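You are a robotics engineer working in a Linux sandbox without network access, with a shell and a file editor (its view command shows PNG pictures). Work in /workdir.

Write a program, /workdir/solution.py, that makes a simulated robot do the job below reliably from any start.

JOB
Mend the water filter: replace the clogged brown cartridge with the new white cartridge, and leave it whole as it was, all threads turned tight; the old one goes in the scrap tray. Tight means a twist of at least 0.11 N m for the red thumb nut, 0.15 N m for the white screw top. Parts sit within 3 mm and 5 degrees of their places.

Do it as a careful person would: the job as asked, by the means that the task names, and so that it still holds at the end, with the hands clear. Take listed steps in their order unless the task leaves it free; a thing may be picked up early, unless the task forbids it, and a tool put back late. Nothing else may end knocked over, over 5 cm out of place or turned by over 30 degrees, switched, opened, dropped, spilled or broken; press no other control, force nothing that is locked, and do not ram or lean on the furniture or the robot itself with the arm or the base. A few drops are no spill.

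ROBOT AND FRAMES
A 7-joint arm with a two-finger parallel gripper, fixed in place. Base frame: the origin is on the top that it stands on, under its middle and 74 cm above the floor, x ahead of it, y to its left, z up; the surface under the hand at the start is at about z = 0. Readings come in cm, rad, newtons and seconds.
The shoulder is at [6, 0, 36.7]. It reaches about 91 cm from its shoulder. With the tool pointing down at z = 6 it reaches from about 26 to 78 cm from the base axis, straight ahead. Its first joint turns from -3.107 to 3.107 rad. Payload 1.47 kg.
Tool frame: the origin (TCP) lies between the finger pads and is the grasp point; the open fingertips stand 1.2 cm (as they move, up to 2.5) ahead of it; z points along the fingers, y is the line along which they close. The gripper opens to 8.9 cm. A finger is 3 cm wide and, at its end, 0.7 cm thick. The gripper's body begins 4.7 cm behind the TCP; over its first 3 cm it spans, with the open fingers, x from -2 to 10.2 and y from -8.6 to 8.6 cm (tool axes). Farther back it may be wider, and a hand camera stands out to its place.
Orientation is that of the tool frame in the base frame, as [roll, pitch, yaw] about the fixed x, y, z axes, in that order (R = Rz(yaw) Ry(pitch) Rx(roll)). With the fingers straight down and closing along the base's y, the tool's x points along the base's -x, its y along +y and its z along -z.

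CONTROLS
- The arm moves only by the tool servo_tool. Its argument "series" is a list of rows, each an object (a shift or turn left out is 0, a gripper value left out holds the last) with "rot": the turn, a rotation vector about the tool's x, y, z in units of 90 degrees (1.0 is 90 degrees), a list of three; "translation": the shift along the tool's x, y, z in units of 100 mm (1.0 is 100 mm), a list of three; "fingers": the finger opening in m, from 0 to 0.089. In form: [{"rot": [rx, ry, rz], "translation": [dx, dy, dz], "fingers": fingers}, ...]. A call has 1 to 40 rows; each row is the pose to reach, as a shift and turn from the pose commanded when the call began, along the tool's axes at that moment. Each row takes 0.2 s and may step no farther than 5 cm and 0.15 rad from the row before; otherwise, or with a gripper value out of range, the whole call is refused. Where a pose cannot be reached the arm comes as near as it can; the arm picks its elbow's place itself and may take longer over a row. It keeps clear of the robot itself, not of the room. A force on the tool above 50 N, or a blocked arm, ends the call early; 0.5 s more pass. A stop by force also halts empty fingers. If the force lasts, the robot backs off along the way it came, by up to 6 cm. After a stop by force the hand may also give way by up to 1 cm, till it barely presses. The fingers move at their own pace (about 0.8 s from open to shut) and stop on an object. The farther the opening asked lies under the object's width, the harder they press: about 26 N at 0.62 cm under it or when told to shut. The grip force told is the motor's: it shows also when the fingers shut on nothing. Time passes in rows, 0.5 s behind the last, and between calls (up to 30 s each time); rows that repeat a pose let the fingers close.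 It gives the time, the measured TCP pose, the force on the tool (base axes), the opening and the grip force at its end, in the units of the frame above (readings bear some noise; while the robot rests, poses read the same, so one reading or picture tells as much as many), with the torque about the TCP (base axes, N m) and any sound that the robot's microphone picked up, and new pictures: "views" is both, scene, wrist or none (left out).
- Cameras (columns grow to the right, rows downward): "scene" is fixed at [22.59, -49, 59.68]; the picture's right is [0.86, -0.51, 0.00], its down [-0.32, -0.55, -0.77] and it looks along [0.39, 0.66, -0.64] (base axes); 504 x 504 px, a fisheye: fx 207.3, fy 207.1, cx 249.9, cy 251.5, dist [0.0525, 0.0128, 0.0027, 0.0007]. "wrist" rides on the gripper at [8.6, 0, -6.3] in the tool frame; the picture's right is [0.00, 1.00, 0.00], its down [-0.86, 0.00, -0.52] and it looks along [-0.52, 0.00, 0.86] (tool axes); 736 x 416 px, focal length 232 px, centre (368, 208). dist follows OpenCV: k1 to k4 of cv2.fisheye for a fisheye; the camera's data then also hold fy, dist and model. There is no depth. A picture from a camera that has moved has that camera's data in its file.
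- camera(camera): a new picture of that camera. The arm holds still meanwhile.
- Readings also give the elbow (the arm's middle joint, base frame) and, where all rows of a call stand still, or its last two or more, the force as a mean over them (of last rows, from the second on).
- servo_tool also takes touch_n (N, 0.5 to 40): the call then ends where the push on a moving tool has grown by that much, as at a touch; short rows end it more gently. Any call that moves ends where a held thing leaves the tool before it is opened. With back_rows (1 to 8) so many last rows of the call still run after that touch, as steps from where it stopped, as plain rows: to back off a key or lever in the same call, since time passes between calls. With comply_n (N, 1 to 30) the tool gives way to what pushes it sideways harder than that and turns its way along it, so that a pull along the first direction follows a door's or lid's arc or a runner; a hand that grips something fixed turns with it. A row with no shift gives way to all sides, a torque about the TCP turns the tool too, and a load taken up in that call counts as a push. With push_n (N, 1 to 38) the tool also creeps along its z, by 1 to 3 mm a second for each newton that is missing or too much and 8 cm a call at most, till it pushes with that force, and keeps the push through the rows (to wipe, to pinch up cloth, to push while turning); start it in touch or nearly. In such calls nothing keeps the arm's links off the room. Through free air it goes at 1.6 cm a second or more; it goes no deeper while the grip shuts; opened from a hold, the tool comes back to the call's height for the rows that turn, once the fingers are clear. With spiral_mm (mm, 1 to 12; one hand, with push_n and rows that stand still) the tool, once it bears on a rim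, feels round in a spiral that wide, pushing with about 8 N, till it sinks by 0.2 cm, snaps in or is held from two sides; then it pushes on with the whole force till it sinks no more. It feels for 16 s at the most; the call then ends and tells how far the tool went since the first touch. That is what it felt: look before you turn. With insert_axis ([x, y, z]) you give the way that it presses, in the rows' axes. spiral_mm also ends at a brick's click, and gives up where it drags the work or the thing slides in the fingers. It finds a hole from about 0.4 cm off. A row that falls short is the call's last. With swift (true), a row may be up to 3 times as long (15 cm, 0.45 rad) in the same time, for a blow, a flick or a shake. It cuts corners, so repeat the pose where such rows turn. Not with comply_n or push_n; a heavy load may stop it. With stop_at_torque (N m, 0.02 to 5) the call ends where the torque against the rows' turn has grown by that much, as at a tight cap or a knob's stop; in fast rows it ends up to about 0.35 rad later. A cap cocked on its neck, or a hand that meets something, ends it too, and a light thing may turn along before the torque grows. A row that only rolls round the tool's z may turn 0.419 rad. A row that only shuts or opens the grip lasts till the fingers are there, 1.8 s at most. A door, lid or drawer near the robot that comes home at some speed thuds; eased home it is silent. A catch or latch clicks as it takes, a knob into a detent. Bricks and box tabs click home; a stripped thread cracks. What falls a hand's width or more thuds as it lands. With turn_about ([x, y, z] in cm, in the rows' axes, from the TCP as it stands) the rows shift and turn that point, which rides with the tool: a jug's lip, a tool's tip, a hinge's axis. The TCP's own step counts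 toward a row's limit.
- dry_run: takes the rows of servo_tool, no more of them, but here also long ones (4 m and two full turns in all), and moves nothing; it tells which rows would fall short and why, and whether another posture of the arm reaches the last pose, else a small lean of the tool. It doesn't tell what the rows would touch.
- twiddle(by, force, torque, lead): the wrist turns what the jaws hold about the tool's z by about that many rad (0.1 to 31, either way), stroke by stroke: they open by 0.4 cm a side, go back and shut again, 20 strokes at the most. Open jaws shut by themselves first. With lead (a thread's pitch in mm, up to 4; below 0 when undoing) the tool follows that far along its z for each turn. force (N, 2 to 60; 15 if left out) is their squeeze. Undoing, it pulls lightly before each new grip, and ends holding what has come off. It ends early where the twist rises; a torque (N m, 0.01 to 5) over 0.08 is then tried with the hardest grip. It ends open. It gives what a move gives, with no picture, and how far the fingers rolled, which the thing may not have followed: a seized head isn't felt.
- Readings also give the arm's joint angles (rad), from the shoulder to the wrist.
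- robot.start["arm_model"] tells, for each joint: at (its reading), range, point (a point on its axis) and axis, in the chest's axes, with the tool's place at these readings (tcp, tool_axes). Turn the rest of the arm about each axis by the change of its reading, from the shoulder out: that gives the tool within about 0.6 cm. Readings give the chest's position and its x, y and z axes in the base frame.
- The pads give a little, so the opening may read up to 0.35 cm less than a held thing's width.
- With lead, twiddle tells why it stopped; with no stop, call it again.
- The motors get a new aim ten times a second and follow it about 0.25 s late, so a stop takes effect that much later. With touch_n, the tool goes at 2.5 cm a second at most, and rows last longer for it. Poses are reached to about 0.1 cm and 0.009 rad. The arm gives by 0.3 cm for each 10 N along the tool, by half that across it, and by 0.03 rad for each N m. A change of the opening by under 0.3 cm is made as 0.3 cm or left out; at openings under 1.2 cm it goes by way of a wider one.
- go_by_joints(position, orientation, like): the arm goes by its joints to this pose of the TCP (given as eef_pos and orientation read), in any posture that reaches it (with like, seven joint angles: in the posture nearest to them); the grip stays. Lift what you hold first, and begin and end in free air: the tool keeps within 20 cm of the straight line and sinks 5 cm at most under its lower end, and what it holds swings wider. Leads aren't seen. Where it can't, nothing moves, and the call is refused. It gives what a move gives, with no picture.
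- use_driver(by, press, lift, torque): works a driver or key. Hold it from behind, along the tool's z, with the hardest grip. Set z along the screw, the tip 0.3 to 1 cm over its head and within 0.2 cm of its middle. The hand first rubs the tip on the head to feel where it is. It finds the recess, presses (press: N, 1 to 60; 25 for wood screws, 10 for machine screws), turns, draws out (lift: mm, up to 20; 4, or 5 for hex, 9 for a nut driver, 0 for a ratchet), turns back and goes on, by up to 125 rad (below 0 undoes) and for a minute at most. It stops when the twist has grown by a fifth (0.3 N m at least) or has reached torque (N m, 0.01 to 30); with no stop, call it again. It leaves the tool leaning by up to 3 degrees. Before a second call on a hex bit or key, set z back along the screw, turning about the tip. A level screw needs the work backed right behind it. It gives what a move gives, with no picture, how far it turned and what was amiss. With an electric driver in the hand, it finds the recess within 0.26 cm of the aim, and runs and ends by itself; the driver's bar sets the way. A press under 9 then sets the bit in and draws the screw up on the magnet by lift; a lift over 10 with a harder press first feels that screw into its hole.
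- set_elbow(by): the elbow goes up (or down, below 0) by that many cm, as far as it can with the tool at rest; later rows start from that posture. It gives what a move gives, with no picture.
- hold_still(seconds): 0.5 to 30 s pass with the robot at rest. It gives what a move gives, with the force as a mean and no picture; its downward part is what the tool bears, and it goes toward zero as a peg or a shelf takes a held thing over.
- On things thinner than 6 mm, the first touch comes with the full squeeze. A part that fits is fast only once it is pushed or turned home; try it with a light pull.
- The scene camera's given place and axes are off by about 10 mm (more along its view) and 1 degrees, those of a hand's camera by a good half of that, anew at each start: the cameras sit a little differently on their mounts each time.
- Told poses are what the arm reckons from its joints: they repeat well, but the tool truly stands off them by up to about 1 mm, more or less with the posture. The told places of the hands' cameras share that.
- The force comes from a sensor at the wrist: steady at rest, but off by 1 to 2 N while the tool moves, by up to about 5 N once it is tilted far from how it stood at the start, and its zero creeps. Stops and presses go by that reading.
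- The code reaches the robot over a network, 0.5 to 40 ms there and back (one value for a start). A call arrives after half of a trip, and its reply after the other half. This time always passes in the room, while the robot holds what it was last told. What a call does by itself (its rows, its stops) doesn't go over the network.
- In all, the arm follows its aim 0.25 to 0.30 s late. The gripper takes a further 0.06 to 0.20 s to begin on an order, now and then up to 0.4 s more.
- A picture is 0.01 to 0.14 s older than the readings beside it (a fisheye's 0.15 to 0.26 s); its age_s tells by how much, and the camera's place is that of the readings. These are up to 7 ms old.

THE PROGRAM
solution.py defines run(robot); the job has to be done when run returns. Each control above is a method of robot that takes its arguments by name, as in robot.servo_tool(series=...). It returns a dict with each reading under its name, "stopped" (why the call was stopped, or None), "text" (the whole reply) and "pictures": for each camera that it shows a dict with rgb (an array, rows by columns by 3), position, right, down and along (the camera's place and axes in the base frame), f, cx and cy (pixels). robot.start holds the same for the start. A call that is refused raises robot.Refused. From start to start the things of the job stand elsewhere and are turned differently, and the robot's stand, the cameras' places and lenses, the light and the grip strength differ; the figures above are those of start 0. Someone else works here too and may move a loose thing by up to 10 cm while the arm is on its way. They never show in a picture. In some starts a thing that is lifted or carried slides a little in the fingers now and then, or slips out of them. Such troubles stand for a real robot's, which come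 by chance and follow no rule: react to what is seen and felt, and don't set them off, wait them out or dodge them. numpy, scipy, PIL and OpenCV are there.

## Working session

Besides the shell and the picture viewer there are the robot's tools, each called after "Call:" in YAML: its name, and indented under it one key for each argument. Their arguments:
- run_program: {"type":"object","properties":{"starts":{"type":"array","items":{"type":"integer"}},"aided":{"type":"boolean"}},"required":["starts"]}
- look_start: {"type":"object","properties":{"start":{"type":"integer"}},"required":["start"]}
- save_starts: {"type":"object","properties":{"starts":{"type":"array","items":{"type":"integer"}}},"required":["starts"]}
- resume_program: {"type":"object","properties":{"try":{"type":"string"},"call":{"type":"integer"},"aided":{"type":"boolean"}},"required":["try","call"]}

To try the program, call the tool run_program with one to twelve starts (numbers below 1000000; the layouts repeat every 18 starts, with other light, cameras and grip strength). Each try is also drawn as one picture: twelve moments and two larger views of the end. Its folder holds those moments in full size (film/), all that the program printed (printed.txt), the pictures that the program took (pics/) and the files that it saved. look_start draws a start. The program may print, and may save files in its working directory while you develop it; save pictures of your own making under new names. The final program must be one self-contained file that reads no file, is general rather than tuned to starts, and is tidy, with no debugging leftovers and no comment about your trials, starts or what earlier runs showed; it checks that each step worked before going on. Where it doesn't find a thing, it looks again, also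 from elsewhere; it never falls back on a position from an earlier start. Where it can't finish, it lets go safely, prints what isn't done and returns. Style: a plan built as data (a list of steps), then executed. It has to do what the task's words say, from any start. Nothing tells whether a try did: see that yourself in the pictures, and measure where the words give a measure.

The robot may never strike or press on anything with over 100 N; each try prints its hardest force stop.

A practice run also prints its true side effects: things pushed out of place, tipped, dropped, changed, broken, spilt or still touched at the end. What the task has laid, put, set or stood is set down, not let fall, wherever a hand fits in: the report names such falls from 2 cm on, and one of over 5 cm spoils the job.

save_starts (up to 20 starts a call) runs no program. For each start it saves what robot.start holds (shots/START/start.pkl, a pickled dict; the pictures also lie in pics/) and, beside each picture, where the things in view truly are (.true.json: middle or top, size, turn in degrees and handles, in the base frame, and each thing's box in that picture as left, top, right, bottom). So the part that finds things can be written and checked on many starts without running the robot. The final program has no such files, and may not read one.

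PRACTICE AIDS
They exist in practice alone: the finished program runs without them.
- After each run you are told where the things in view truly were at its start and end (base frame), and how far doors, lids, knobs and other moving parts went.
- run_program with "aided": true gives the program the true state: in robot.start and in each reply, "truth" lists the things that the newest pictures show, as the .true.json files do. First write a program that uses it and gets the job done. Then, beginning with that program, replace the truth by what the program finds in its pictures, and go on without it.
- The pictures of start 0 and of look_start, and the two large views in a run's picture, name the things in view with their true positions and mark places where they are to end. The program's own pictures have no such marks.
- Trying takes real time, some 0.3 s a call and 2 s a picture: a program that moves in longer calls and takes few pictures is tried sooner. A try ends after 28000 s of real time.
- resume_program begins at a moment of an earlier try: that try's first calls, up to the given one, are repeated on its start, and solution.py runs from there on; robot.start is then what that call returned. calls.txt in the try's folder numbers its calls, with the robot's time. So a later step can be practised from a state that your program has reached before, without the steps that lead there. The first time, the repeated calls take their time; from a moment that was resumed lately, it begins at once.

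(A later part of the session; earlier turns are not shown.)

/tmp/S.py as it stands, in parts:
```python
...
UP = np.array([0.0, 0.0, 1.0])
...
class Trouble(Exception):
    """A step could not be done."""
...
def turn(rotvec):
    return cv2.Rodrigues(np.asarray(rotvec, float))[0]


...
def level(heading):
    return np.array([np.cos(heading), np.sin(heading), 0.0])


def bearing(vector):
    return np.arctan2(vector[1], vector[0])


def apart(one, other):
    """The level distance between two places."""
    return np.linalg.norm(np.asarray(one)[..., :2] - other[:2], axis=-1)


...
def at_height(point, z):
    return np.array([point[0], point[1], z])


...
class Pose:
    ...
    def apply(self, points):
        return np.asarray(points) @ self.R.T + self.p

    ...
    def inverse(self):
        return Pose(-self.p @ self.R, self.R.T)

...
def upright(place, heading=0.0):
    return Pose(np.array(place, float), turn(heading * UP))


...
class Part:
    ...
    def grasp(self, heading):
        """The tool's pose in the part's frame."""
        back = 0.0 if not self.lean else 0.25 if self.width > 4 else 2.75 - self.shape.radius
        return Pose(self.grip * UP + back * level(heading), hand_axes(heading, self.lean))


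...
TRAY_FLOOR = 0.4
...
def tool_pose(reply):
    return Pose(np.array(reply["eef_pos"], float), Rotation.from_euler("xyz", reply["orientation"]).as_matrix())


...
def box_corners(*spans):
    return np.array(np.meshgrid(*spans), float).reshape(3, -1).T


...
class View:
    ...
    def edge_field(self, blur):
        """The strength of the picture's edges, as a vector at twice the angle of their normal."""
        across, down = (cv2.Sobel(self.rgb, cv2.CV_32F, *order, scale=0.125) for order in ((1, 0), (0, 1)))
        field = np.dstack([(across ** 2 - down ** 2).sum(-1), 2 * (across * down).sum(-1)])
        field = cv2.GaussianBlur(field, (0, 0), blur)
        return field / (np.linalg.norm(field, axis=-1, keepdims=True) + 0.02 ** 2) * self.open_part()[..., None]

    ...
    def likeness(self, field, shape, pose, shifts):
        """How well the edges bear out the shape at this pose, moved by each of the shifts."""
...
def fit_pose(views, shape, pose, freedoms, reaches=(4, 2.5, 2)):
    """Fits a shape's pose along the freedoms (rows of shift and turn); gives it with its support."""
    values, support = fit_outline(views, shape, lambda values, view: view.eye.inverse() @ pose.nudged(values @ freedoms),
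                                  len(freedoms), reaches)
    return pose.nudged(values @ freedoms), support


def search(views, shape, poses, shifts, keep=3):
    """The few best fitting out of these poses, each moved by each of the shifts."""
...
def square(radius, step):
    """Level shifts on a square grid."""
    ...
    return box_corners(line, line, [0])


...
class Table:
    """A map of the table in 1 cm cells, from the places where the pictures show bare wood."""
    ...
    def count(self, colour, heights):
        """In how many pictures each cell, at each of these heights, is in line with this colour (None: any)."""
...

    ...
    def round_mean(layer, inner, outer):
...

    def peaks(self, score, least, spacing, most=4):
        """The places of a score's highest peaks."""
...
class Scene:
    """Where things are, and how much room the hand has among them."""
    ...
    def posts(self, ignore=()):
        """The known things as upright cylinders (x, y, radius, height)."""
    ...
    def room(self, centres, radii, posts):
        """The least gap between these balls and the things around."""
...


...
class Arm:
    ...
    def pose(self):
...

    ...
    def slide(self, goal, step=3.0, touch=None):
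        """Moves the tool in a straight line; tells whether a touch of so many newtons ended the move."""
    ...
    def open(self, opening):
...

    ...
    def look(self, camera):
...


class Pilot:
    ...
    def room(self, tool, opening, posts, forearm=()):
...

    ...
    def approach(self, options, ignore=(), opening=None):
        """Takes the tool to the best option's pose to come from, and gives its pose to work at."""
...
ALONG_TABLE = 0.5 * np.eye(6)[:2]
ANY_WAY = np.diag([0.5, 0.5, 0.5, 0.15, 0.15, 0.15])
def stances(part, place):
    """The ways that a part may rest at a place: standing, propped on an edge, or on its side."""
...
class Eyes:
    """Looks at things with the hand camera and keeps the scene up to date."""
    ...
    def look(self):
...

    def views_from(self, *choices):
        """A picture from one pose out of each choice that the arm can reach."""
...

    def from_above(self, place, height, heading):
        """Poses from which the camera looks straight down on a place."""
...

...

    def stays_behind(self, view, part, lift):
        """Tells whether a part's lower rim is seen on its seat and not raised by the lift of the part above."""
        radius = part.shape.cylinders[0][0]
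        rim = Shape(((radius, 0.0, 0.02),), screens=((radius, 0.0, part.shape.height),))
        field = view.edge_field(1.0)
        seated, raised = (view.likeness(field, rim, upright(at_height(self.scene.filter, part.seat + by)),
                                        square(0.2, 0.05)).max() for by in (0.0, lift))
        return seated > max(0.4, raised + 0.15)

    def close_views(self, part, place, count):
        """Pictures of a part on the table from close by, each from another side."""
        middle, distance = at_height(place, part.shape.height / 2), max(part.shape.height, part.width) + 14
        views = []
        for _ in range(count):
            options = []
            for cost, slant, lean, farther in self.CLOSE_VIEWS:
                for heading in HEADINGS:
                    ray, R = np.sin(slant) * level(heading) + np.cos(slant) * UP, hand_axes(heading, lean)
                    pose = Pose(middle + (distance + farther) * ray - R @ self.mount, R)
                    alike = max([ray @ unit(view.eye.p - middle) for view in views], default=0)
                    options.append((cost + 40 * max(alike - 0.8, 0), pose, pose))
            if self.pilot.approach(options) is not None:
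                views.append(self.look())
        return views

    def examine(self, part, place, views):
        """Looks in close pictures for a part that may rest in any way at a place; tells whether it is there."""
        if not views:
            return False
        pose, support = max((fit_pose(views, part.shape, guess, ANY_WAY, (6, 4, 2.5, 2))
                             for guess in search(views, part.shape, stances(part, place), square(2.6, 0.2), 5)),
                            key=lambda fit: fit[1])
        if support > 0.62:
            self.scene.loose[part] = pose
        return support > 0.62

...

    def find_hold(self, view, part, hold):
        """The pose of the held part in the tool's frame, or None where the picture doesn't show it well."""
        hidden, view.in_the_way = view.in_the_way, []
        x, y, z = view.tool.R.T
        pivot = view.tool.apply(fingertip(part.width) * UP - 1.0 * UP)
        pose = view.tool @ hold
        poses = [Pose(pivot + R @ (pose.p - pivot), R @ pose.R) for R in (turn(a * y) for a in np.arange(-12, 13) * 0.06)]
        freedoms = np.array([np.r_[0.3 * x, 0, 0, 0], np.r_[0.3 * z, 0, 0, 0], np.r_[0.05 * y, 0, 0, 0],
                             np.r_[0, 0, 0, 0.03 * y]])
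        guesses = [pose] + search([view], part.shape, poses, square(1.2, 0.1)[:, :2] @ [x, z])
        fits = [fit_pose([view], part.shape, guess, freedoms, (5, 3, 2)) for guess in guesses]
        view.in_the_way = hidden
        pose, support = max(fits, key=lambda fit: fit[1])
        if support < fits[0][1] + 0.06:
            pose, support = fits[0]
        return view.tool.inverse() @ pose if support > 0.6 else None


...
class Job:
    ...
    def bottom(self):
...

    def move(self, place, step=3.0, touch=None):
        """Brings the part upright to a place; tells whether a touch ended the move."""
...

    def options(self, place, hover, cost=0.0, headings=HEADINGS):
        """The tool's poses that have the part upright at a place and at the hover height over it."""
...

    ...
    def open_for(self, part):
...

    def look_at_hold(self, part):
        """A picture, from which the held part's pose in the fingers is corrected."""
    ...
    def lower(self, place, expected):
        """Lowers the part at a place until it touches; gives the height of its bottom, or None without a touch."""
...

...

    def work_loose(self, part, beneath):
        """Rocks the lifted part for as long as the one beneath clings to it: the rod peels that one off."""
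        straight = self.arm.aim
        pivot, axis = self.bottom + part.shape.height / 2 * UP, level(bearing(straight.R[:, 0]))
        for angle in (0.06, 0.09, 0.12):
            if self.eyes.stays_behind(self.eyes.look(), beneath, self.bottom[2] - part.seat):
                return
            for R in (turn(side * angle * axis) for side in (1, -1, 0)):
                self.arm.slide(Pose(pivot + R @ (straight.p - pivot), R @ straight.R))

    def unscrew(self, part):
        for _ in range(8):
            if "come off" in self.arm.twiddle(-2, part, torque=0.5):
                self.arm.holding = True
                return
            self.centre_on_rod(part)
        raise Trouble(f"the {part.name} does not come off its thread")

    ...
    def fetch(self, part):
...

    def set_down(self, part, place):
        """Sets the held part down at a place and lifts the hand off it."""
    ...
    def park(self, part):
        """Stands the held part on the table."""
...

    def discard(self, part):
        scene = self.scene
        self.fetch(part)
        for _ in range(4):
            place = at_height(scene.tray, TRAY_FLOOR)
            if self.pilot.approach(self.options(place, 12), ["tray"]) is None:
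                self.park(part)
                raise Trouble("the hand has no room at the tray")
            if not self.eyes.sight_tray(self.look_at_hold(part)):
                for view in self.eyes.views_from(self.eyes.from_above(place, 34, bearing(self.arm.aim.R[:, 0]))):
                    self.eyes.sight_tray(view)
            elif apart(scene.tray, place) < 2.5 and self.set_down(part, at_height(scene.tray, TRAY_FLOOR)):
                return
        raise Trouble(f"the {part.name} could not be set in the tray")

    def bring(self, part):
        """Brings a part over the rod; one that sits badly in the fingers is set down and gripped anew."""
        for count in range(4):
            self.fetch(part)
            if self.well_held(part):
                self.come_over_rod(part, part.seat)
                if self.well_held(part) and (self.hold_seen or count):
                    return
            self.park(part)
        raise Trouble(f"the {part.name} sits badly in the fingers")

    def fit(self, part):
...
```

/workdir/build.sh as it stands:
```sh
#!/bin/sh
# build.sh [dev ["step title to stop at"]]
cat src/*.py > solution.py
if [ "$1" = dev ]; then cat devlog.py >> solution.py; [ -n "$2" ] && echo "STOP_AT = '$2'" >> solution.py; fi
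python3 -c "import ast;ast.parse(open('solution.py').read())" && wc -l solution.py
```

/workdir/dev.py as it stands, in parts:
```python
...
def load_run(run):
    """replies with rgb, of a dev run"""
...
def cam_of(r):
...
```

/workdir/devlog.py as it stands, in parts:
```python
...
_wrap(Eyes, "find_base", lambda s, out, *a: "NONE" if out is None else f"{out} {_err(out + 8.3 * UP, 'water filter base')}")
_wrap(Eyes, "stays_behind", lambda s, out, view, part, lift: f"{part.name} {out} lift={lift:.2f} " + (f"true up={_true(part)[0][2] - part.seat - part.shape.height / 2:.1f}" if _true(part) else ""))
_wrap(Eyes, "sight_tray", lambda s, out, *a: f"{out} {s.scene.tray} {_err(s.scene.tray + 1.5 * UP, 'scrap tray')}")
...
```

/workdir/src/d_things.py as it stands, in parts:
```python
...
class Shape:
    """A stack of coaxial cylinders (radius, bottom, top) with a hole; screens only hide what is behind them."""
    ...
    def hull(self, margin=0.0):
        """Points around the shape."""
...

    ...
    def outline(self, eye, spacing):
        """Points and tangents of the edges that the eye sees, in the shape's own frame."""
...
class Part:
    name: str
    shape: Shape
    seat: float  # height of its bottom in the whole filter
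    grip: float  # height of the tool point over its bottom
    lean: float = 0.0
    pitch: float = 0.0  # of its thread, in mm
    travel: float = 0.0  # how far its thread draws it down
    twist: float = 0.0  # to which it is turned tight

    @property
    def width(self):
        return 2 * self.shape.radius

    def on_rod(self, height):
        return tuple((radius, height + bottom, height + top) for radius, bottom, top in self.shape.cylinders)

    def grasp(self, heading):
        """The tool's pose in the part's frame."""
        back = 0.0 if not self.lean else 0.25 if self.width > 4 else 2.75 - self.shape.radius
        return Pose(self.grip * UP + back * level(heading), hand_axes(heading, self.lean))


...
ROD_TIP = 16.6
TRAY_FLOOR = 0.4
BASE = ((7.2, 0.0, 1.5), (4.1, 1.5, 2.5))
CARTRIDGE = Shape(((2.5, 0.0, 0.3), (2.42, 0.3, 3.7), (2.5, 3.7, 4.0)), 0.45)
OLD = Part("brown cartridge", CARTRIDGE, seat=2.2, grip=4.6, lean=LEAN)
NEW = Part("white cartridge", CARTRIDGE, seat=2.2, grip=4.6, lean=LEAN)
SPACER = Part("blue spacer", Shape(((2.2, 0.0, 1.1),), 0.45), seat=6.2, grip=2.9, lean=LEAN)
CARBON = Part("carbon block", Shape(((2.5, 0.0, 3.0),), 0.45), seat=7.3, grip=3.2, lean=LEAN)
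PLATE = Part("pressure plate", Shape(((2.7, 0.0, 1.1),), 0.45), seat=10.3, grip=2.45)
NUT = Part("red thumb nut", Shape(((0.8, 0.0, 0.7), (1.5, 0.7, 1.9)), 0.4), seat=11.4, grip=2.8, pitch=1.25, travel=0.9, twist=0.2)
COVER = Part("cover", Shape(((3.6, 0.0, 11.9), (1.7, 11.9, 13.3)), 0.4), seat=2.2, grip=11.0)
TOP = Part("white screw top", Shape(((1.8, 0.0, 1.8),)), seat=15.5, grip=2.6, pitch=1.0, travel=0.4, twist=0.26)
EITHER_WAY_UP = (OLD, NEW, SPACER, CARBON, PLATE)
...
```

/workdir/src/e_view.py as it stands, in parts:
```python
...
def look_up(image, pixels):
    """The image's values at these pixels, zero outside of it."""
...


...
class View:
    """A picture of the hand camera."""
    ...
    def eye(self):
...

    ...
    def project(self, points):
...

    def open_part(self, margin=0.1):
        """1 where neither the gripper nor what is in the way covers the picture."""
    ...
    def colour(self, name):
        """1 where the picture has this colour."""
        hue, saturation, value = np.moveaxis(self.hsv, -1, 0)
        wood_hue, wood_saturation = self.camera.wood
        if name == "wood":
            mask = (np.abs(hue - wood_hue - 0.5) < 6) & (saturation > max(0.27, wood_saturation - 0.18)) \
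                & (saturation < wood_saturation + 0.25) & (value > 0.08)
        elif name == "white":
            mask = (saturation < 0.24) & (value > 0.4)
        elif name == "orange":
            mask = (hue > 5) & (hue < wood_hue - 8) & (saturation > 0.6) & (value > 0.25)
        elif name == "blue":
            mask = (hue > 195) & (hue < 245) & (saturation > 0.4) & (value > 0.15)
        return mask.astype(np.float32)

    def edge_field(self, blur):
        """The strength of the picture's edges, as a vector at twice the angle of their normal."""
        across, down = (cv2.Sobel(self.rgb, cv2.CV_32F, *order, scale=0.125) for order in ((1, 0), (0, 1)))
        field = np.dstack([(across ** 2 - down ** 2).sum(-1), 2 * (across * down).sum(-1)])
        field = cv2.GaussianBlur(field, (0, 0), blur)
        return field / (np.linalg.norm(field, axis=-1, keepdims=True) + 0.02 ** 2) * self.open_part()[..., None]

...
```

```bash
cd /workdir; python3 - <<'E'
import re
def sub(f, a, b, n=1):
    s = open(f).read(); assert s.count(a) >= 1, (f, a); open(f, 'w').write(s.replace(a, b) if n == 0 else s.replace(a, b, n))
d = 'src/d_things.py'
sub(d, "    name: str\n    shape: Shape\n", "    name: str\n    colour: str\n    shape: Shape\n")
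sub(d, 'Part("brown cartridge", ', 'Part("brown cartridge", "brown", ')
sub(d, 'Part("white cartridge", ', 'Part("white cartridge", "pale", ')
sub(d, 'Part("blue spacer", ', 'Part("blue spacer", "blue", ')
sub(d, 'Part("carbon block", ', 'Part("carbon block", "dark", ')
sub(d, 'Part("pressure plate", ', 'Part("pressure plate", "pale", ')
sub(d, 'NUT = Part("red thumb nut", Shape(((0.8, 0.0, 0.7), (1.5, 0.7, 1.9)), 0.4), seat=11.4, grip=2.8, pitch=1.25, travel=0.9, twist=0.2)',
       'NUT = Part("red thumb nut", "red", Shape(((0.8, 0.0, 0.7), (1.5, 0.7, 1.9)), 0.4), seat=11.4, grip=2.8,\n           pitch=1.25, travel=0.9, twist=0.22)')
sub(d, 'Part("cover", ', 'Part("cover", "pale", ')
sub(d, 'TOP = Part("white screw top", Shape(((1.8, 0.0, 1.8),)), seat=15.5, grip=2.6, pitch=1.0, travel=0.4, twist=0.26)',
       'TOP = Part("white screw top", "pale", Shape(((1.8, 0.0, 1.8),)), seat=15.5, grip=2.6,\n           pitch=1.0, travel=0.4, twist=0.26)')
sub(d, "TRAY_FLOOR = 0.4\n", "TRAY_FLOOR, TRAY_RIM, TRAY_HALF = 0.4, 3.0, 6.5\n")

v = 'src/e_view.py'
s = open(v).read()
a = s.index('        if name == "wood":'); b = s.index('    def edge_field')
s = s[:a] + '''        hues, saturations, values = {
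            "wood": ((wood_hue - 5.5, wood_hue + 6.5), (max(0.27, wood_saturation - 0.18), wood_saturation + 0.25), (0.08, 1)),
            "white": ((0, 360), (0, 0.24), (0.4, 1)),
            "pale": ((0, 360), (0, 0.3), (0.33, 1)),
            "dark": ((50, 360), (0, 0.5), (0, 0.5)),
            "orange": ((5, wood_hue - 8), (0.6, 1), (0.25, 1)),
            "brown": ((5, wood_hue - 3), (0.4, 1), (0.05, 1)),
            "red": ((-20, 9), (0.35, 1), (0.15, 1)),
            "blue": ((195, 245), (0.35, 1), (0.15, 1))}[name]
        hue = (hue - hues[0]) % 360 + hues[0]
        return np.all([(low <= channel) & (channel <= high + 1e-3) for channel, (low, high)
                       in ((hue, hues), (saturation, saturations), (value, values))], axis=0).astype(np.float32)

    def has_colour(self, part, pose):
        """Tells whether the picture has a part's colour within its outline."""
        middle = part.shape.height / 2 * UP
        pixels = self.project(pose.apply(middle + 0.6 * (part.shape.hull() - middle)))
        seen = look_up(self.open_part(), pixels)
        return look_up(self.colour(part.colour), pixels) @ seen > 0.3 * seen.sum()

''' + s[b:]
open(v, 'w').write(s)
E
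cat > t15.py <<'E'
from dev import *
N={OLD:"clogged brown cartridge",NEW:"new white cartridge",COVER:"filter cover"}
P=(OLD,NEW,SPACER,CARBON,PLATE,NUT,COVER,TOP); res={}
for run in sorted(os.listdir('runs')):
    if not run.startswith(('021','015')): continue
    R=load_run(run)
    for r in R:
        if r['holding'] or r['step'].startswith('surv'): continue
        v=View(r,cam_of(r)); T={t['name']:t for t in r['truth']}; op=v.open_part()
        for part in P:
            t=T.get(N.get(part,part.name))
            if not t or t['centre'][2]>part.shape.height/2+1.2: continue
            c=np.array(t['centre'])
            if np.linalg.norm(v.eye.p-c)>32: continue
            px=v.project(c+0.6*(part.shape.hull()-part.shape.height/2*UP)); seen=look_up(op,px)
            if seen.sum()<20: continue
            for col in ('brown','pale','blue','dark','red'):
                res.setdefault((part.name,col),[]).append(look_up(v.colour(col),px)@seen/seen.sum())
for part in P:
    print(part.name, len(res.get((part.name,'red'),[])), {col:np.round(np.percentile(res[part.name,col],[0,10,50,100]),2).tolist() for col in ('brown','pale','blue','dark','red') if (part.name,col) in res and (max(res[part.name,col])>0.2 or col==part.colour)})
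E
python3 t15.py | sed 's/\([0-9]\.[0-9][0-9]\)[0-9]*/\1/g'
```

```text
brown cartridge 26 {'brown': [0.47, 0.55, 0.79, 1.0]}
white cartridge 25 {'pale': [0.58, 0.81, 1.0, 1.0], 'dark': [0.0, 0.0, 0.0, 0.34]}
blue spacer 12 {'blue': [0.99, 1.0, 1.0, 1.0]}
carbon block 13 {'pale': [0.0, 0.0, 0.0, 0.85], 'dark': [0.63, 0.89, 1.0, 1.0]}
pressure plate 25 {'pale': [0.89, 1.0, 1.0, 1.0], 'dark': [0.0, 0.0, 0.0, 1.0]}
red thumb nut 25 {'brown': [0.0, 0.0, 0.0, 0.63], 'red': [0.88, 0.95, 1.0, 1.0]}
cover 9 {'pale': [0.57, 0.65, 0.82, 0.83], 'dark': [0.0, 0.0, 0.0, 0.4]}
white screw top 55 {'pale': [0.59, 0.77, 0.95, 1.0], 'dark': [0.0, 0.0, 0.0, 0.21], 'red': [0.0, 0.0, 0.0, 0.41]}
```

```bash
cd /workdir; cat > ed.py <<'E'
def sub(f, a, b):
    s = open(f).read(); assert s.count(a) == 1, (f, s.count(a), a); open(f, 'w').write(s.replace(a, b))
def span(f, a, b, new):
    """replaces from the start of a to the start of b"""
    s = open(f).read(); i = s.index(a); j = s.index(b, i) if b else len(s); open(f, 'w').write(s[:i] + new + s[j:])
D, V, T, A, H, J = ('src/' + n + '.py' for n in ('d_things', 'e_view', 'f_table', 'g_arm', 'h_eyes', 'i_job'))
E
python3 - <<'E'
from ed import *
sub(V, '"dark": ((50, 360), (0, 0.5), (0, 0.5))', '"dark": ((0, 360), (0, 0.4), (0, 0.5))')
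span(H, "    def stays_behind", "    def close_views", '''    def clings(self, view, part, lift):
        """Tells whether a part's lower rim is seen raised by the lift of the part above, or on its seat; else None."""
        radius = part.shape.cylinders[0][0]
        rim = Shape(((radius, 0.0, 0.02),), screens=((radius, 0.0, part.shape.height),))
        field = view.edge_field(1.0)
        seated, raised = (view.likeness(field, rim, upright(at_height(self.scene.filter, part.seat + by)),
                                        square(0.2, 0.05)).max() for by in (0.0, lift))
        return bool(raised > seated) if max(seated, raised) > max(0.4, min(seated, raised) + 0.15) else None

''')
span(H, "    def examine", "    def find_hold", '''    def accept(self, part, fits, views):
        """Notes the best of these fits as a loose part's pose, if it has the part's colour and is no other part."""
        scene = self.scene
        for pose, support in sorted(fits, key=lambda fit: -fit[1]):
            middle = pose.apply(part.shape.height / 2 * UP)
            if support > 0.62 and all(view.has_colour(part, pose) for view in views) \\
                    and all(np.linalg.norm(scene.middle(other) - middle) > 1.5 for other in scene.loose if other is not part):
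                scene.loose[part] = pose
                return True
        return False

    def examine(self, part, place, views):
        """Looks in close pictures for a part that may rest in any way at a place; tells whether it is there."""
        guesses = search(views, part.shape, stances(part, place), square(2.6, 0.2), 5) if views else []
        return self.accept(part, [fit_pose(views, part.shape, guess, ANY_WAY, (6, 4, 2.5, 2)) for guess in guesses], views)

    def sight(self, part):
        """Checks that a part still rests as it did, and finds its place exactly."""
        views = self.close_views(part, self.scene.middle(part), 1)
        guesses = search(views, part.shape, [self.scene.loose[part]], square(2, 0.1)) if views else []
        return self.accept(part, [fit_pose(views, part.shape, guess, ALONG_TABLE) for guess in guesses], views)

    def views_around(self, place, height):
        """Three pictures from above, from around a place or as near to it as the arm gets."""
        azimuth = bearing(place - self.shoulder)
        spot = self.shoulder + np.clip(apart(place, self.shoulder), 32, 58) * level(azimuth)
        return self.views_from(*(self.from_above(spot + 7 * level(azimuth + side), height, azimuth + side)
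                                 for side in (0.8, 2.9, -1.3)))

    def hunt(self, part, hint):
        """Searches the table for a part, farther and farther around the hint."""
        scene, views = self.scene, []
        scene.loose.pop(part, None)
        for height, radius in ((32, 20), (42, 70)):
            views += self.views_around(hint, height)
            table = Table(views)
            middle = min(part.shape.height, part.width) / 2
            share = table.share(part.colour, middle) * (1 - table.share("wood", middle)) \\
                * (table.count(None, [middle])[..., 0] > 1.5)
            score = table.round_mean(share, 0, 1.5) ** 2 * (1 - table.round_mean(share, part.width, part.width + 2))
            score *= (apart(table.cells, hint) < radius) & (scene.table.room[..., 1] > 1)
            for x, y, size, _ in scene.posts(["tray"]):
                score[apart(table.cells, np.array([x, y])) < size] = 0
            if any(self.examine(part, place, self.close_views(part, place, 2)) for place in table.peaks(score, 0.1, 6)):
                return
        raise Trouble(f"the {part.name} was not found")

    def sight_tray(self, views, within=14):
        """Finds the tray, of which the pictures may show a part only, near where it was; tells whether it is there."""
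        table = Table(views)
        seen = np.minimum(table.count(None, [TRAY_RIM])[..., 0], 1)
        layer = (seen * (2 * table.share("orange", TRAY_RIM) - 1)).astype(np.float32)
        offsets = box_corners(np.arange(-10, 11), np.arange(-10, 11), [0])
        outlines = [np.abs(offsets @ turn(heading * UP)).max(1).reshape(21, 21) for heading in np.arange(9) * np.pi / 18]
        area = np.max([cv2.filter2D(layer, -1, np.clip(TRAY_HALF + 0.5 - outline, 0, 1)) for outline in outlines], axis=0)
        area *= apart(table.cells, self.scene.tray) < within
        if area.max() > 35:
            self.scene.tray = table.cells.reshape(-1, 3)[area.argmax()]
        return area.max() > 35

''')
span(J, "    def work_loose", "    def unscrew", '''    def work_loose(self, part, beneath):
        """Rocks the lifted part for as long as the one beneath clings to it: the rod peels that one off."""
        straight, pivot = self.arm.aim, self.bottom
        axis = level(bearing(straight.R[:, 0]))
        for _ in range(20):
            clings = self.eyes.clings(self.eyes.look(), beneath, self.bottom[2] - part.seat)
            if clings is False:
                return
            for R in (turn(angle * axis) for angle in (0.07, -0.07, 0.07, -0.07, 0.0)):
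                self.arm.slide(Pose(pivot + R @ (straight.p - pivot), R @ straight.R))
        if clings:
            self.lower(self.scene.filter, part.seat)
            self.open_for(part)
            raise Trouble(f"the {beneath.name} clings to the {part.name}")

''')
span(J, "    def discard", "    def bring", '''    def discard(self, part):
        scene, eyes = self.scene, self.eyes
        self.fetch(part)
        for _ in range(4):
            place = at_height(scene.tray, TRAY_FLOOR)
            if self.pilot.approach(self.options(place, 12), ["tray"]) is None:
                self.park(part)
                raise Trouble("the hand has no room at the tray")
            if not eyes.sight_tray([self.look_at_hold(part)]):
                eyes.sight_tray(eyes.views_around(place, 38), within=40)
            elif apart(scene.tray, place) < 2.5 and self.set_down(part, at_height(scene.tray, TRAY_FLOOR)):
                if eyes.sight_tray([eyes.look()]) and apart(scene.middle(part), scene.tray) > 4.5:
                    raise Trouble(f"the {part.name} stands beside the tray")
                return
        raise Trouble(f"the {part.name} could not be set in the tray")

''')
E
cat > t14.py <<'E'
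from dev import *
from t10 import *
E
cat > t14.py <<'E'
from dev import *
class E: pass
for run in sorted(os.listdir('runs')):
    if not run.startswith(('021','015')): continue
    R=[r for r in load_run(run) if r['step'].startswith('put the') and r['holding'] and r['eef_pos'][2]>12 and abs(tool_pose(r).p[2]-8)>3]
    out=[]
    for r in R[:3]:
        v=View(r,cam_of(r)); T={t['name']:t for t in r['truth']}
        if 'scrap tray' not in T: continue
        c=np.array(T['scrap tray']['centre'])
        v.in_the_way=[v.tool.apply(OLD.grasp(0).inverse().apply(OLD.shape.hull(0.1)))]
        e=E(); e.scene=Scene(); e.scene.tray=c+[5,5,0]
        ok=Eyes.sight_tray(e,[v]); out.append((bool(ok),r['eef_pos'][2],np.round((e.scene.tray-c)[:2],1).tolist()))
    print(run,out)
E
python3 t14.py
```

```text
015_start1 [(True, 16.64, [-0.1, 0.7])]
015_start13 []
015_start2 [(True, 16.59, [-0.4, 0.1])]
015_start5 [(True, 16.64, [-1.1, 0.1])]
021_start0 [(True, 16.61, [-0.1, 0.1])]
021_start13 [(True, 16.61, [1.1, 0.2]), (True, 34.01, [-1.9, -0.8]), (True, 16.59, [1.1, 0.2])]
021_start17 [(True, 16.63, [-0.4, 0.0])]
021_start2 [(True, 16.61, [-1.4, 0.1])]
021_start3 [(True, 16.59, [0.4, 0.3])]
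021_start5 [(True, 16.62, [-1.1, 0.1])]
021_start6 [(True, 16.63, [0.1, -0.4])]
021_start9 [(True, 16.62, [-0.4, -0.3]), (True, 16.61, [-0.4, -0.3]), (True, 16.67, [-0.4, -0.3])]
```

```bash
cd /workdir; python3 - <<'E'
from ed import *
sub(J, "                if eyes.sight_tray([eyes.look()]) and", "                self.move(at_height(self.bottom, 12))\n                if eyes.sight_tray([eyes.look()]) and")
sub('devlog.py', '"stays_behind"', '"clings"')
E
sed -i 's/stays_behind/clings/g' t11.py; cat t11.py | head -60; ./build.sh dev
```

```text
# whole job, kinematically, with vision stubbed
from t10 import *
def setup(run,s):
    R=load_run(run); n=[i for i,r in enumerate(R) if r['step']=='survey the table']
    R=[R[i] for i in n]; cam=cam_of(R[-1]); views=[View(r,cam) for r in R]
    job=Job(Kin(s)); sc=job.scene; T={t['name']:t for r in R for t in r['truth']}
    sc.filter=at_height(T['water filter base']['centre'],0); sc.tray=at_height(T['scrap tray']['centre'],0)
    c=np.array(T['new white cartridge']['centre']); tilt=np.radians(T['new white cartridge']['tilt'])
    away=unit(at_height(c-T['cartridge board']['centre'],0)) if 'cartridge board' in T else level(0)
    Rr=turn(tilt*np.cross(UP,away)); sc.loose[NEW]=Pose(c-2*Rr[:,2],Rr)
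    sc.chart(views); job.pilot.rise(42)
    arm,eyes=job.arm,job.eyes
    def grip(w): arm.call('servo_tool',series=[{'fingers':w/100}]); arm.robot.r['gripper_force']=20; arm.holding=True; return True
    def twiddle(turns,part,torque):
        if turns<0: grip(part.width); return 'come off'
        return 'rose'
    def lower(place,exp):
        job.move(at_height(place,exp)); return None if exp==ROD_TIP else exp
    arm.grip=grip; arm.twiddle=twiddle; job.lower=lower
    eyes.find_base=lambda *a,**k:sc.filter; eyes.clings=lambda *a:True; eyes.survey=lambda:None; eyes.sight_tray=lambda *a:True; eyes.height_on_rod=lambda *a:None
    eyes.find_hold=lambda v,p,h:h; eyes.sight=lambda part: bool(eyes.close_views(part,sc.middle(part),1))
    class V: 
        def __init__(s): s.tool=arm.pose; s.eye=arm.pose@MT; s.in_the_way=[]
    eyes.look=V
    return job,views
def play(run,s,show=True):
    job,views=setup(run,s); t0=time.time(); out=[]; parks={}
    for title,step,part in PLAN:
        try: step(job,part)
        except Trouble as t: out.append(f'!! {title}: {t}'); break
        if step is Job.set_aside: parks[part.name.split()[-1]]=tuple(int(x) for x in job.scene.middle(part)[:2])
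    print(s,job.scene.filter[:2],parks,out,round(time.time()-t0))
    return job,views
if __name__=='__main__':
    for run in sys.argv[1:]: play(run,int(run.split('start')[1]))
1528 solution.py
```

```bash
cd /workdir; sed -i 's/eyes.clings=lambda \*a:True/eyes.clings=lambda *a:False/' t11.py; timeout 500 python3 t11.py 021_start9 021_start13
```

```text
9 [17.2 34.9] {'top': (30, 47), 'cover': (46, 23), 'nut': (16, 53), 'plate': (38, 41), 'block': (32, 25), 'spacer': (38, 53)} [] 13
13 [ 30.  -47.7] {'top': (44, -37), 'cover': (50, -13), 'nut': (48, -47), 'plate': (48, -26), 'block': (20, -33), 'spacer': (47, 1)} [] 18
```

Call:
run_program:
  starts: [6,9,13,10,15,16,40,43,44,47]
  aided: true

```text
start 6: the program ran to its end; ended at 1222 s after 406 calls; force stops 0; side effects: none; picture: runs/027_start6/film.png
truly, at the start (base frame, cm): water filter base middle [32.5, 31.3, 8.3], turned 124.0 degrees; new white cartridge middle [32.4, 6.4, 2.8], turned 16.0 degrees; carbon block middle [32.5, 31.3, 8.8], turned 124.0 degrees; pressure plate middle [32.5, 31.3, 10.8], turned 124.0 degrees; filter cover middle [32.5, 31.3, 8.9], turned 124.0 degrees; red thumb nut middle [32.5, 31.3, 12.3], turned 124.0 degrees; white screw top middle [32.5, 31.3, 16.4], turned 124.0 degrees; clogged brown cartridge middle [32.5, 31.3, 4.2], turned 124.0 degrees; filter scrap top [27.9, 59.4, 0.4], turned 108.0 degrees; scrap tray middle [27.9, 59.4, 1.5], turned 108.0 degrees; water filter leaflet middle [0.1, 43.5, 13.3], turned 110.0 degrees; cartridge board middle [27.9, 9.2, 0.4], turned 98.0 degrees
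truly, at the end (base frame, cm): water filter base middle [32.5, 31.3, 8.3], turned 123.0 degrees; new white cartridge middle [32.5, 31.3, 4.2], turned 58.0 degrees; carbon block middle [32.5, 31.3, 8.8], turned 122.0 degrees; pressure plate middle [32.5, 31.3, 10.8], turned 86.0 degrees; filter cover middle [32.6, 31.3, 8.9], turned 177.0 degrees; white screw top middle [32.5, 31.3, 16.4], turned 129.0 degrees; clogged brown cartridge middle [27.2, 59.0, 2.4], turned 124.0 degrees; filter scrap top [27.9, 59.4, 0.4], turned 108.0 degrees; cartridge board middle [27.9, 9.2, 0.4], turned 98.0 degrees; water filter leaflet middle [0.1, 43.5, 13.3], turned 110.0 degrees; scrap tray middle [27.9, 59.4, 1.5], turned 108.0 degrees
The filter is mended.

start 9: the program ran to its end; ended at 1186 s after 370 calls; force stops 0; side effects: none; picture: runs/027_start9/film.png
truly, at the start (base frame, cm): water filter base middle [17.2, 34.9, 8.3], turned 38.0 degrees; new white cartridge middle [25.7, 11.2, 2.8], turned -125.0 degrees; carbon block middle [17.2, 34.9, 8.8], turned 38.0 degrees; pressure plate middle [17.2, 34.9, 10.8], turned 38.0 degrees; filter cover middle [17.2, 34.9, 8.9], turned 38.0 degrees; red thumb nut middle [17.2, 34.9, 12.3], turned 38.0 degrees; white screw top middle [17.2, 34.9, 16.4], turned 38.0 degrees; clogged brown cartridge middle [17.2, 34.9, 4.2], turned 38.0 degrees; filter scrap top [25.4, 64.3, 0.4], turned 93.0 degrees; water filter leaflet middle [-6.3, 48.3, 13.3], turned 89.0 degrees
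truly, at the end (base frame, cm): water filter base middle [17.1, 34.9, 8.3], turned 38.0 degrees; new white cartridge middle [17.1, 35.0, 4.2], turned -122.0 degrees; carbon block middle [17.1, 35.0, 8.8], turned -180.0 degrees; pressure plate middle [17.1, 35.0, 10.8], turned 56.0 degrees; filter cover middle [17.1, 35.0, 8.9], turned 143.0 degrees; white screw top middle [17.1, 34.9, 16.4], turned 11.0 degrees; clogged brown cartridge middle [25.0, 64.0, 2.4], turned 1.0 degrees; filter scrap top [25.4, 64.3, 0.4], turned 93.0 degrees; water filter leaflet middle [-6.3, 48.3, 13.3], turned 89.0 degrees; cartridge board middle [28.8, 14.0, 0.4], turned 100.0 degrees
The filter is mended.

start 13: the program ran to its end; ended at 1201 s after 604 calls; force stops 0; side effects: none; picture: runs/027_start13/film.png
truly, at the start (base frame, cm): water filter base middle [30.0, -47.7, 8.3], turned 70.0 degrees; new white cartridge middle [30.7, -71.0, 2.8], turned -103.0 degrees; blue spacer middle [30.0, -47.7, 6.7], turned 70.0 degrees; carbon block middle [30.0, -47.7, 8.8], turned 70.0 degrees; pressure plate middle [30.0, -47.7, 10.8], turned 70.0 degrees; filter cover middle [30.0, -47.7, 8.9], turned 70.0 degrees; red thumb nut middle [30.0, -47.7, 12.3], turned 70.0 degrees; white screw top middle [30.0, -47.7, 16.4], turned 70.0 degrees; clogged brown cartridge middle [30.0, -47.7, 4.2], turned 70.0 degrees; filter scrap top [29.9, -19.2, 0.4], turned 111.0 degrees; water filter leaflet middle [0.5, -55.8, 13.3], turned 92.0 degrees
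truly, at the end (base frame, cm): water filter base middle [30.0, -47.7, 8.3], turned 70.0 degrees; new white cartridge middle [58.0, 0.9, 2.0], turned 81.0 degrees; blue spacer middle [40.1, -29.2, 0.6], turned -20.0 degrees; carbon block middle [48.1, -1.0, 1.5], turned -129.0 degrees; pressure plate middle [19.9, -33.0, 0.6], turned 88.0 degrees; filter cover middle [50.0, -15.1, 6.7], turned 124.0 degrees; red thumb nut middle [48.1, -47.0, 1.0], turned -93.0 degrees; white screw top middle [44.1, -37.1, 0.9], turned 1.0 degrees; clogged brown cartridge middle [31.1, -18.9, 2.4], turned 124.0 degrees; filter scrap top [29.9, -19.2, 0.4], turned 111.0 degrees
fit the white cartridge: the white cartridge sits badly in the fingers
fit the white cartridge: the white cartridge sits badly in the fingers
fit the white cartridge: the white cartridge sits badly in the fingers
fit the white cartridge: the white cartridge sits badly in the fingers
fit the white cartridge: the white cartridge sits badly in the fingers
fit the white cartridge: the white cartridge sits badly in the fingers
Not done: fit the white cartridge; fit the spacer; fit the carbon block; fit the pressure plate; screw the thumb nut tight; fit the cover; screw the top tight; lift the hand clear.

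start 10: the program ran to its end; ended at 1283 s after 428 calls; force stops 0; side effects: none; picture: runs/027_start10/film.png
truly, at the start (base frame, cm): water filter base middle [30.4, -45.7, 8.3], turned -75.0 degrees; new white cartridge middle [22.8, -26.4, 2.8], turned 99.0 degrees; blue spacer middle [30.4, -45.7, 6.7], turned -75.0 degrees; carbon block middle [30.4, -45.7, 8.8], turned -75.0 degrees; pressure plate middle [30.4, -45.7, 10.8], turned -75.0 degrees; filter cover middle [30.4, -45.7, 8.9], turned -75.0 degrees; red thumb nut middle [30.4, -45.7, 12.3], turned -75.0 degrees; white screw top middle [30.4, -45.7, 16.4], turned -75.0 degrees; clogged brown cartridge middle [30.4, -45.7, 4.2], turned -75.0 degrees; filter scrap top [21.6, -67.8, 0.4], turned -108.0 degrees; scrap tray middle [21.6, -67.8, 1.5], turned -108.0 degrees; cartridge board middle [20.7, -24.8, 0.4], turned -93.0 degrees
truly, at the end (base frame, cm): water filter base middle [30.4, -45.7, 8.3], turned -75.0 degrees; new white cartridge middle [30.4, -45.8, 4.2], turned 108.0 degrees; carbon block middle [30.3, -45.8, 8.8], turned -75.0 degrees; pressure plate middle [30.4, -45.8, 10.8], turned 52.0 degrees; filter cover middle [30.3, -45.8, 8.9], turned -75.0 degrees; red thumb nut middle [30.4, -45.7, 12.3], turned -97.0 degrees; white screw top middle [30.4, -45.7, 16.4], turned 7.0 degrees; clogged brown cartridge middle [21.9, -68.1, 2.4], turned 33.0 degrees; filter scrap top [21.6, -67.8, 0.4], turned -108.0 degrees; water filter leaflet middle [54.7, -36.1, 13.3], turned -92.0 degrees; cartridge board middle [20.7, -24.8, 0.4], turned -93.0 degrees; scrap tray middle [21.6, -67.8, 1.5], turned -108.0 degrees
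fit the spacer: the blue spacer was not gripped
The filter is mended.

start 15: the program ran to its end; ended at 1237 s after 388 calls; force stops 0; side effects: none; picture: runs/027_start15/film.png
truly, at the start (base frame, cm): water filter base middle [30.5, -44.4, 8.3], turned -136.0 degrees; new white cartridge middle [23.1, -25.1, 2.8], turned -133.0 degrees; blue spacer middle [30.5, -44.4, 6.7], turned -136.0 degrees; carbon block middle [30.5, -44.4, 8.8], turned -136.0 degrees; pressure plate middle [30.5, -44.4, 10.8], turned -136.0 degrees; filter cover middle [30.5, -44.4, 8.9], turned -136.0 degrees; red thumb nut middle [30.5, -44.4, 12.3], turned -136.0 degrees; white screw top middle [30.5, -44.4, 16.4], turned -136.0 degrees; clogged brown cartridge middle [30.5, -44.4, 4.2], turned -136.0 degrees; filter scrap top [22.0, -66.6, 0.4], turned -78.0 degrees; yellow t-shirt middle [26.1, 6.7, 3.6], its own corners (two of the hem, then the upper outer ends) [[19.1, 7.3, 0.1], [25.4, 6.2, 0.1], [31.7, 0.6, 1.2], [20.1, 12.3, 0.4]], the middle of its top edge [34.6, 6.4, 0.2], 17% lying open; water filter leaflet middle [54.4, -41.7, 13.3], turned -88.0 degrees; cartridge board middle [20.2, -24.5, 0.4], turned -103.0 degrees
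truly, at the end (base frame, cm): water filter base middle [30.5, -44.4, 8.3], turned -136.0 degrees; new white cartridge middle [30.5, -44.4, 4.2], turned -169.0 degrees; pressure plate middle [30.5, -44.4, 10.8], turned 99.0 degrees; filter cover middle [30.6, -44.4, 8.9], turned -136.0 degrees; red thumb nut middle [30.5, -44.4, 12.3], turned 13.0 degrees; white screw top middle [30.5, -44.4, 16.4], turned 12.0 degrees; clogged brown cartridge middle [22.0, -66.1, 2.4], turned -153.0 degrees; filter scrap top [22.0, -66.6, 0.4], turned -78.0 degrees; water filter leaflet middle [54.4, -41.7, 13.3], turned -88.0 degrees; cartridge board middle [20.2, -24.5, 0.4], turned -103.0 degrees; scrap tray middle [22.0, -66.6, 1.5], turned -78.0 degrees
The filter is mended.

start 16: the program ran to its end; ended at 1227 s after 407 calls; force stops 0; side effects: none; picture: runs/027_start16/film.png
truly, at the start (base frame, cm): water filter base middle [35.0, -38.4, 8.3], turned -81.0 degrees; new white cartridge middle [20.5, -18.2, 2.8], turned 87.0 degrees; blue spacer middle [35.0, -38.4, 6.7], turned -81.0 degrees; carbon block middle [35.0, -38.4, 8.8], turned -81.0 degrees; pressure plate middle [35.0, -38.4, 10.8], turned -81.0 degrees; filter cover middle [35.0, -38.4, 8.9], turned -81.0 degrees; red thumb nut middle [35.0, -38.4, 12.3], turned -81.0 degrees; white screw top middle [35.0, -38.4, 16.4], turned -81.0 degrees; clogged brown cartridge middle [35.0, -38.4, 4.2], turned -81.0 degrees; filter scrap top [20.0, -59.6, 0.4], turned -121.0 degrees; water filter leaflet middle [55.6, -34.9, 13.3], turned -89.0 degrees; cartridge board middle [20.0, -15.6, 0.4], turned -82.0 degrees; yellow t-shirt middle [26.1, 16.7, 3.6], its own corners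 (two of the hem, then the upper outer ends) [[19.1, 17.3, 0.1], [25.4, 16.2, 0.1], [31.8, 10.6, 1.2], [20.1, 22.3, 0.4]], the middle of its top edge [34.6, 16.4, 0.2], 17% lying open
truly, at the end (base frame, cm): water filter base middle [35.0, -38.4, 8.3], turned -84.0 degrees; new white cartridge middle [35.0, -38.3, 4.2], turned 84.0 degrees; carbon block middle [34.9, -38.4, 8.8], turned -92.0 degrees; pressure plate middle [34.9, -38.4, 10.8], turned 148.0 degrees; filter cover middle [34.9, -38.4, 8.9], turned -86.0 degrees; white screw top middle [35.0, -38.4, 16.4], turned 56.0 degrees; clogged brown cartridge middle [19.7, -60.0, 2.4], turned -135.0 degrees; filter scrap top [20.0, -59.6, 0.4], turned -121.0 degrees; water filter leaflet middle [55.6, -34.9, 13.3], turned -89.0 degrees; scrap tray middle [20.0, -59.6, 1.5], turned -121.0 degrees; cartridge board middle [20.0, -15.6, 0.4], turned -82.0 degrees
The filter is mended.

start 40: the program ran to its end; ended at 1270 s after 398 calls; force stops 0; side effects: none; picture: runs/027_start40/film.png
truly, at the start (base frame, cm): water filter base middle [30.2, -38.3, 8.3], turned -118.0 degrees; new white cartridge middle [19.0, -20.2, 2.6], turned -75.0 degrees; carbon block middle [30.2, -38.3, 8.8], turned -118.0 degrees; pressure plate middle [30.2, -38.3, 10.8], turned -118.0 degrees; filter cover middle [30.2, -38.3, 8.9], turned -118.0 degrees; white screw top middle [30.2, -38.3, 16.4], turned -118.0 degrees; clogged brown cartridge middle [30.2, -38.3, 4.2], turned -118.0 degrees; filter scrap top [23.5, -63.4, 0.4], turned -65.0 degrees; water filter leaflet middle [55.2, -32.4, 13.3], turned -85.0 degrees; cartridge board middle [21.4, -15.0, 0.4], turned -93.0 degrees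; scrap tray middle [23.5, -63.4, 1.5], turned -65.0 degrees
truly, at the end (base frame, cm): water filter base middle [30.2, -38.3, 8.3], turned -118.0 degrees; new white cartridge middle [30.1, -38.2, 4.2], turned -73.0 degrees; carbon block middle [30.2, -38.2, 8.8], turned -120.0 degrees; pressure plate middle [30.2, -38.2, 10.8], turned -117.0 degrees; filter cover middle [30.2, -38.3, 8.9], turned -118.0 degrees; red thumb nut middle [30.2, -38.3, 12.3], turned 111.0 degrees; white screw top middle [30.2, -38.3, 16.4], turned 31.0 degrees; clogged brown cartridge middle [22.9, -64.0, 2.4], turned 7.0 degrees; filter scrap top [23.5, -63.4, 0.4], turned -65.0 degrees; water filter leaflet middle [55.2, -32.4, 13.3], turned -85.0 degrees; cartridge board middle [21.4, -15.0, 0.4], turned -93.0 degrees; scrap tray middle [23.5, -63.4, 1.5], turned -65.0 degrees
The filter is mended.

start 43: the program ran to its end; ended at 1189 s after 379 calls; force stops 0; side effects: none; picture: runs/027_start43/film.png
truly, at the start (base frame, cm): water filter base middle [27.5, -43.9, 8.3], turned -95.0 degrees; new white cartridge middle [24.6, -21.4, 2.8], turned -105.0 degrees; blue spacer middle [27.5, -43.9, 6.7], turned -95.0 degrees; carbon block middle [27.5, -43.9, 8.8], turned -95.0 degrees; pressure plate middle [27.5, -43.9, 10.8], turned -95.0 degrees; filter cover middle [27.5, -43.9, 8.9], turned -95.0 degrees; red thumb nut middle [27.5, -43.9, 12.3], turned -95.0 degrees; white screw top middle [27.5, -43.9, 16.4], turned -95.0 degrees; clogged brown cartridge middle [27.5, -43.9, 4.2], turned -95.0 degrees; filter scrap top [25.1, -68.7, 0.4], turned -103.0 degrees; water filter leaflet middle [53.1, -46.6, 13.3], turned -79.0 degrees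; cartridge board middle [21.2, -25.2, 0.4], turned -86.0 degrees
truly, at the end (base frame, cm): water filter base middle [27.5, -43.9, 8.3], turned -96.0 degrees; new white cartridge middle [27.6, -43.9, 4.2], turned -94.0 degrees; carbon block middle [27.4, -44.0, 8.8], turned -151.0 degrees; pressure plate middle [27.5, -44.0, 10.8], turned 30.0 degrees; filter cover middle [27.5, -44.0, 8.9], turned -59.0 degrees; red thumb nut middle [27.5, -43.9, 12.3], turned -153.0 degrees; white screw top middle [27.5, -43.9, 16.4], turned 43.0 degrees; clogged brown cartridge middle [23.9, -68.0, 2.4], turned -150.0 degrees; filter scrap top [25.2, -68.7, 0.4], turned -103.0 degrees; water filter leaflet middle [53.1, -46.6, 13.3], turned -79.0 degrees; cartridge board middle [21.2, -25.2, 0.4], turned -86.0 degrees; scrap tray middle [25.2, -68.7, 1.5], turned -103.0 degrees
The filter is mended.

start 44: the program ran to its end; ended at 831 s after 331 calls; force stops 0; side effects: filter carbon on the floor; picture: runs/027_start44/film.png
truly, at the start (base frame, cm): water filter base middle [28.8, 34.6, 8.3], turned 68.0 degrees; new white cartridge middle [31.4, 10.0, 2.8], turned -44.0 degrees; carbon block middle [28.8, 34.6, 8.8], turned 68.0 degrees; pressure plate middle [28.8, 34.6, 10.8], turned 68.0 degrees; filter cover middle [28.8, 34.6, 8.9], turned 68.0 degrees; white screw top middle [28.8, 34.6, 16.4], turned 68.0 degrees; clogged brown cartridge middle [28.8, 34.6, 4.2], turned 68.0 degrees; filter scrap top [27.4, 55.4, 0.4], turned 83.0 degrees; cartridge board middle [29.3, 11.5, 0.4], turned 75.0 degrees; scrap tray middle [27.4, 55.4, 1.5], turned 83.0 degrees
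truly, at the end (base frame, cm): water filter base middle [28.8, 34.6, 8.3], turned 68.0 degrees; new white cartridge middle [28.9, 34.7, 4.2], turned -15.0 degrees; blue spacer middle [28.8, 34.6, 6.8], turned -13.0 degrees; pressure plate middle [51.9, 43.0, 0.6], turned 67.0 degrees; filter cover middle [52.0, 15.0, 6.7], turned 86.0 degrees; white screw top middle [45.9, 35.0, 0.9], turned -75.0 degrees; clogged brown cartridge middle [29.0, 55.0, 2.4], turned 85.0 degrees; filter scrap top [27.4, 55.4, 0.4], turned 83.0 degrees; scrap tray middle [27.4, 55.4, 1.5], turned 83.0 degrees; cartridge board middle [29.3, 11.5, 0.4], turned 75.0 degrees
take off the spacer: the part slipped out of the fingers
fit the carbon block: no place was found for the carbon block
fit the carbon block: no place was found for the carbon block
fit the carbon block: no place was found for the carbon block
fit the carbon block: no place was found for the carbon block
fit the carbon block: no place was found for the carbon block
fit the carbon block: no place was found for the carbon block
Not done: fit the carbon block; fit the pressure plate; screw the thumb nut tight; fit the cover; screw the top tight; lift the hand clear.

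start 47: the program ran to its end; ended at 1275 s after 450 calls; force stops 0; side effects: none; picture: runs/027_start47/film.png
truly, at the start (base frame, cm): water filter base middle [21.1, 40.7, 8.3], turned 49.0 degrees; new white cartridge middle [30.1, 11.0, 2.8], turned 79.0 degrees; carbon block middle [21.1, 40.7, 8.8], turned 49.0 degrees; pressure plate middle [21.1, 40.7, 10.8], turned 49.0 degrees; filter cover middle [21.1, 40.7, 8.9], turned 49.0 degrees; red thumb nut middle [21.1, 40.7, 12.3], turned 49.0 degrees; white screw top middle [21.1, 40.7, 16.4], turned 49.0 degrees; clogged brown cartridge middle [21.1, 40.7, 4.2], turned 49.0 degrees; filter scrap top [25.2, 62.5, 0.4], turned 105.0 degrees; water filter leaflet middle [-3.9, 43.8, 13.3], turned 96.0 degrees
truly, at the end (base frame, cm): water filter base middle [21.1, 40.7, 8.3], turned 49.0 degrees; new white cartridge middle [21.1, 40.7, 4.2], turned 98.0 degrees; carbon block middle [21.2, 40.7, 8.8], turned -44.0 degrees; pressure plate middle [21.0, 40.7, 10.8], turned -23.0 degrees; filter cover middle [21.0, 40.7, 8.9], turned 121.0 degrees; red thumb nut middle [21.1, 40.7, 12.3], turned -157.0 degrees; white screw top middle [21.1, 40.7, 16.4], turned 22.0 degrees; clogged brown cartridge middle [25.0, 62.1, 2.4], turned 30.0 degrees; filter scrap top [25.2, 62.5, 0.4], turned 105.0 degrees; water filter leaflet middle [-3.9, 43.8, 13.3], turned 96.0 degrees; scrap tray middle [25.2, 62.5, 1.5], turned 105.0 degrees; cartridge board middle [29.4, 14.8, 0.4], turned 90.0 degrees
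The filter is mended.
```

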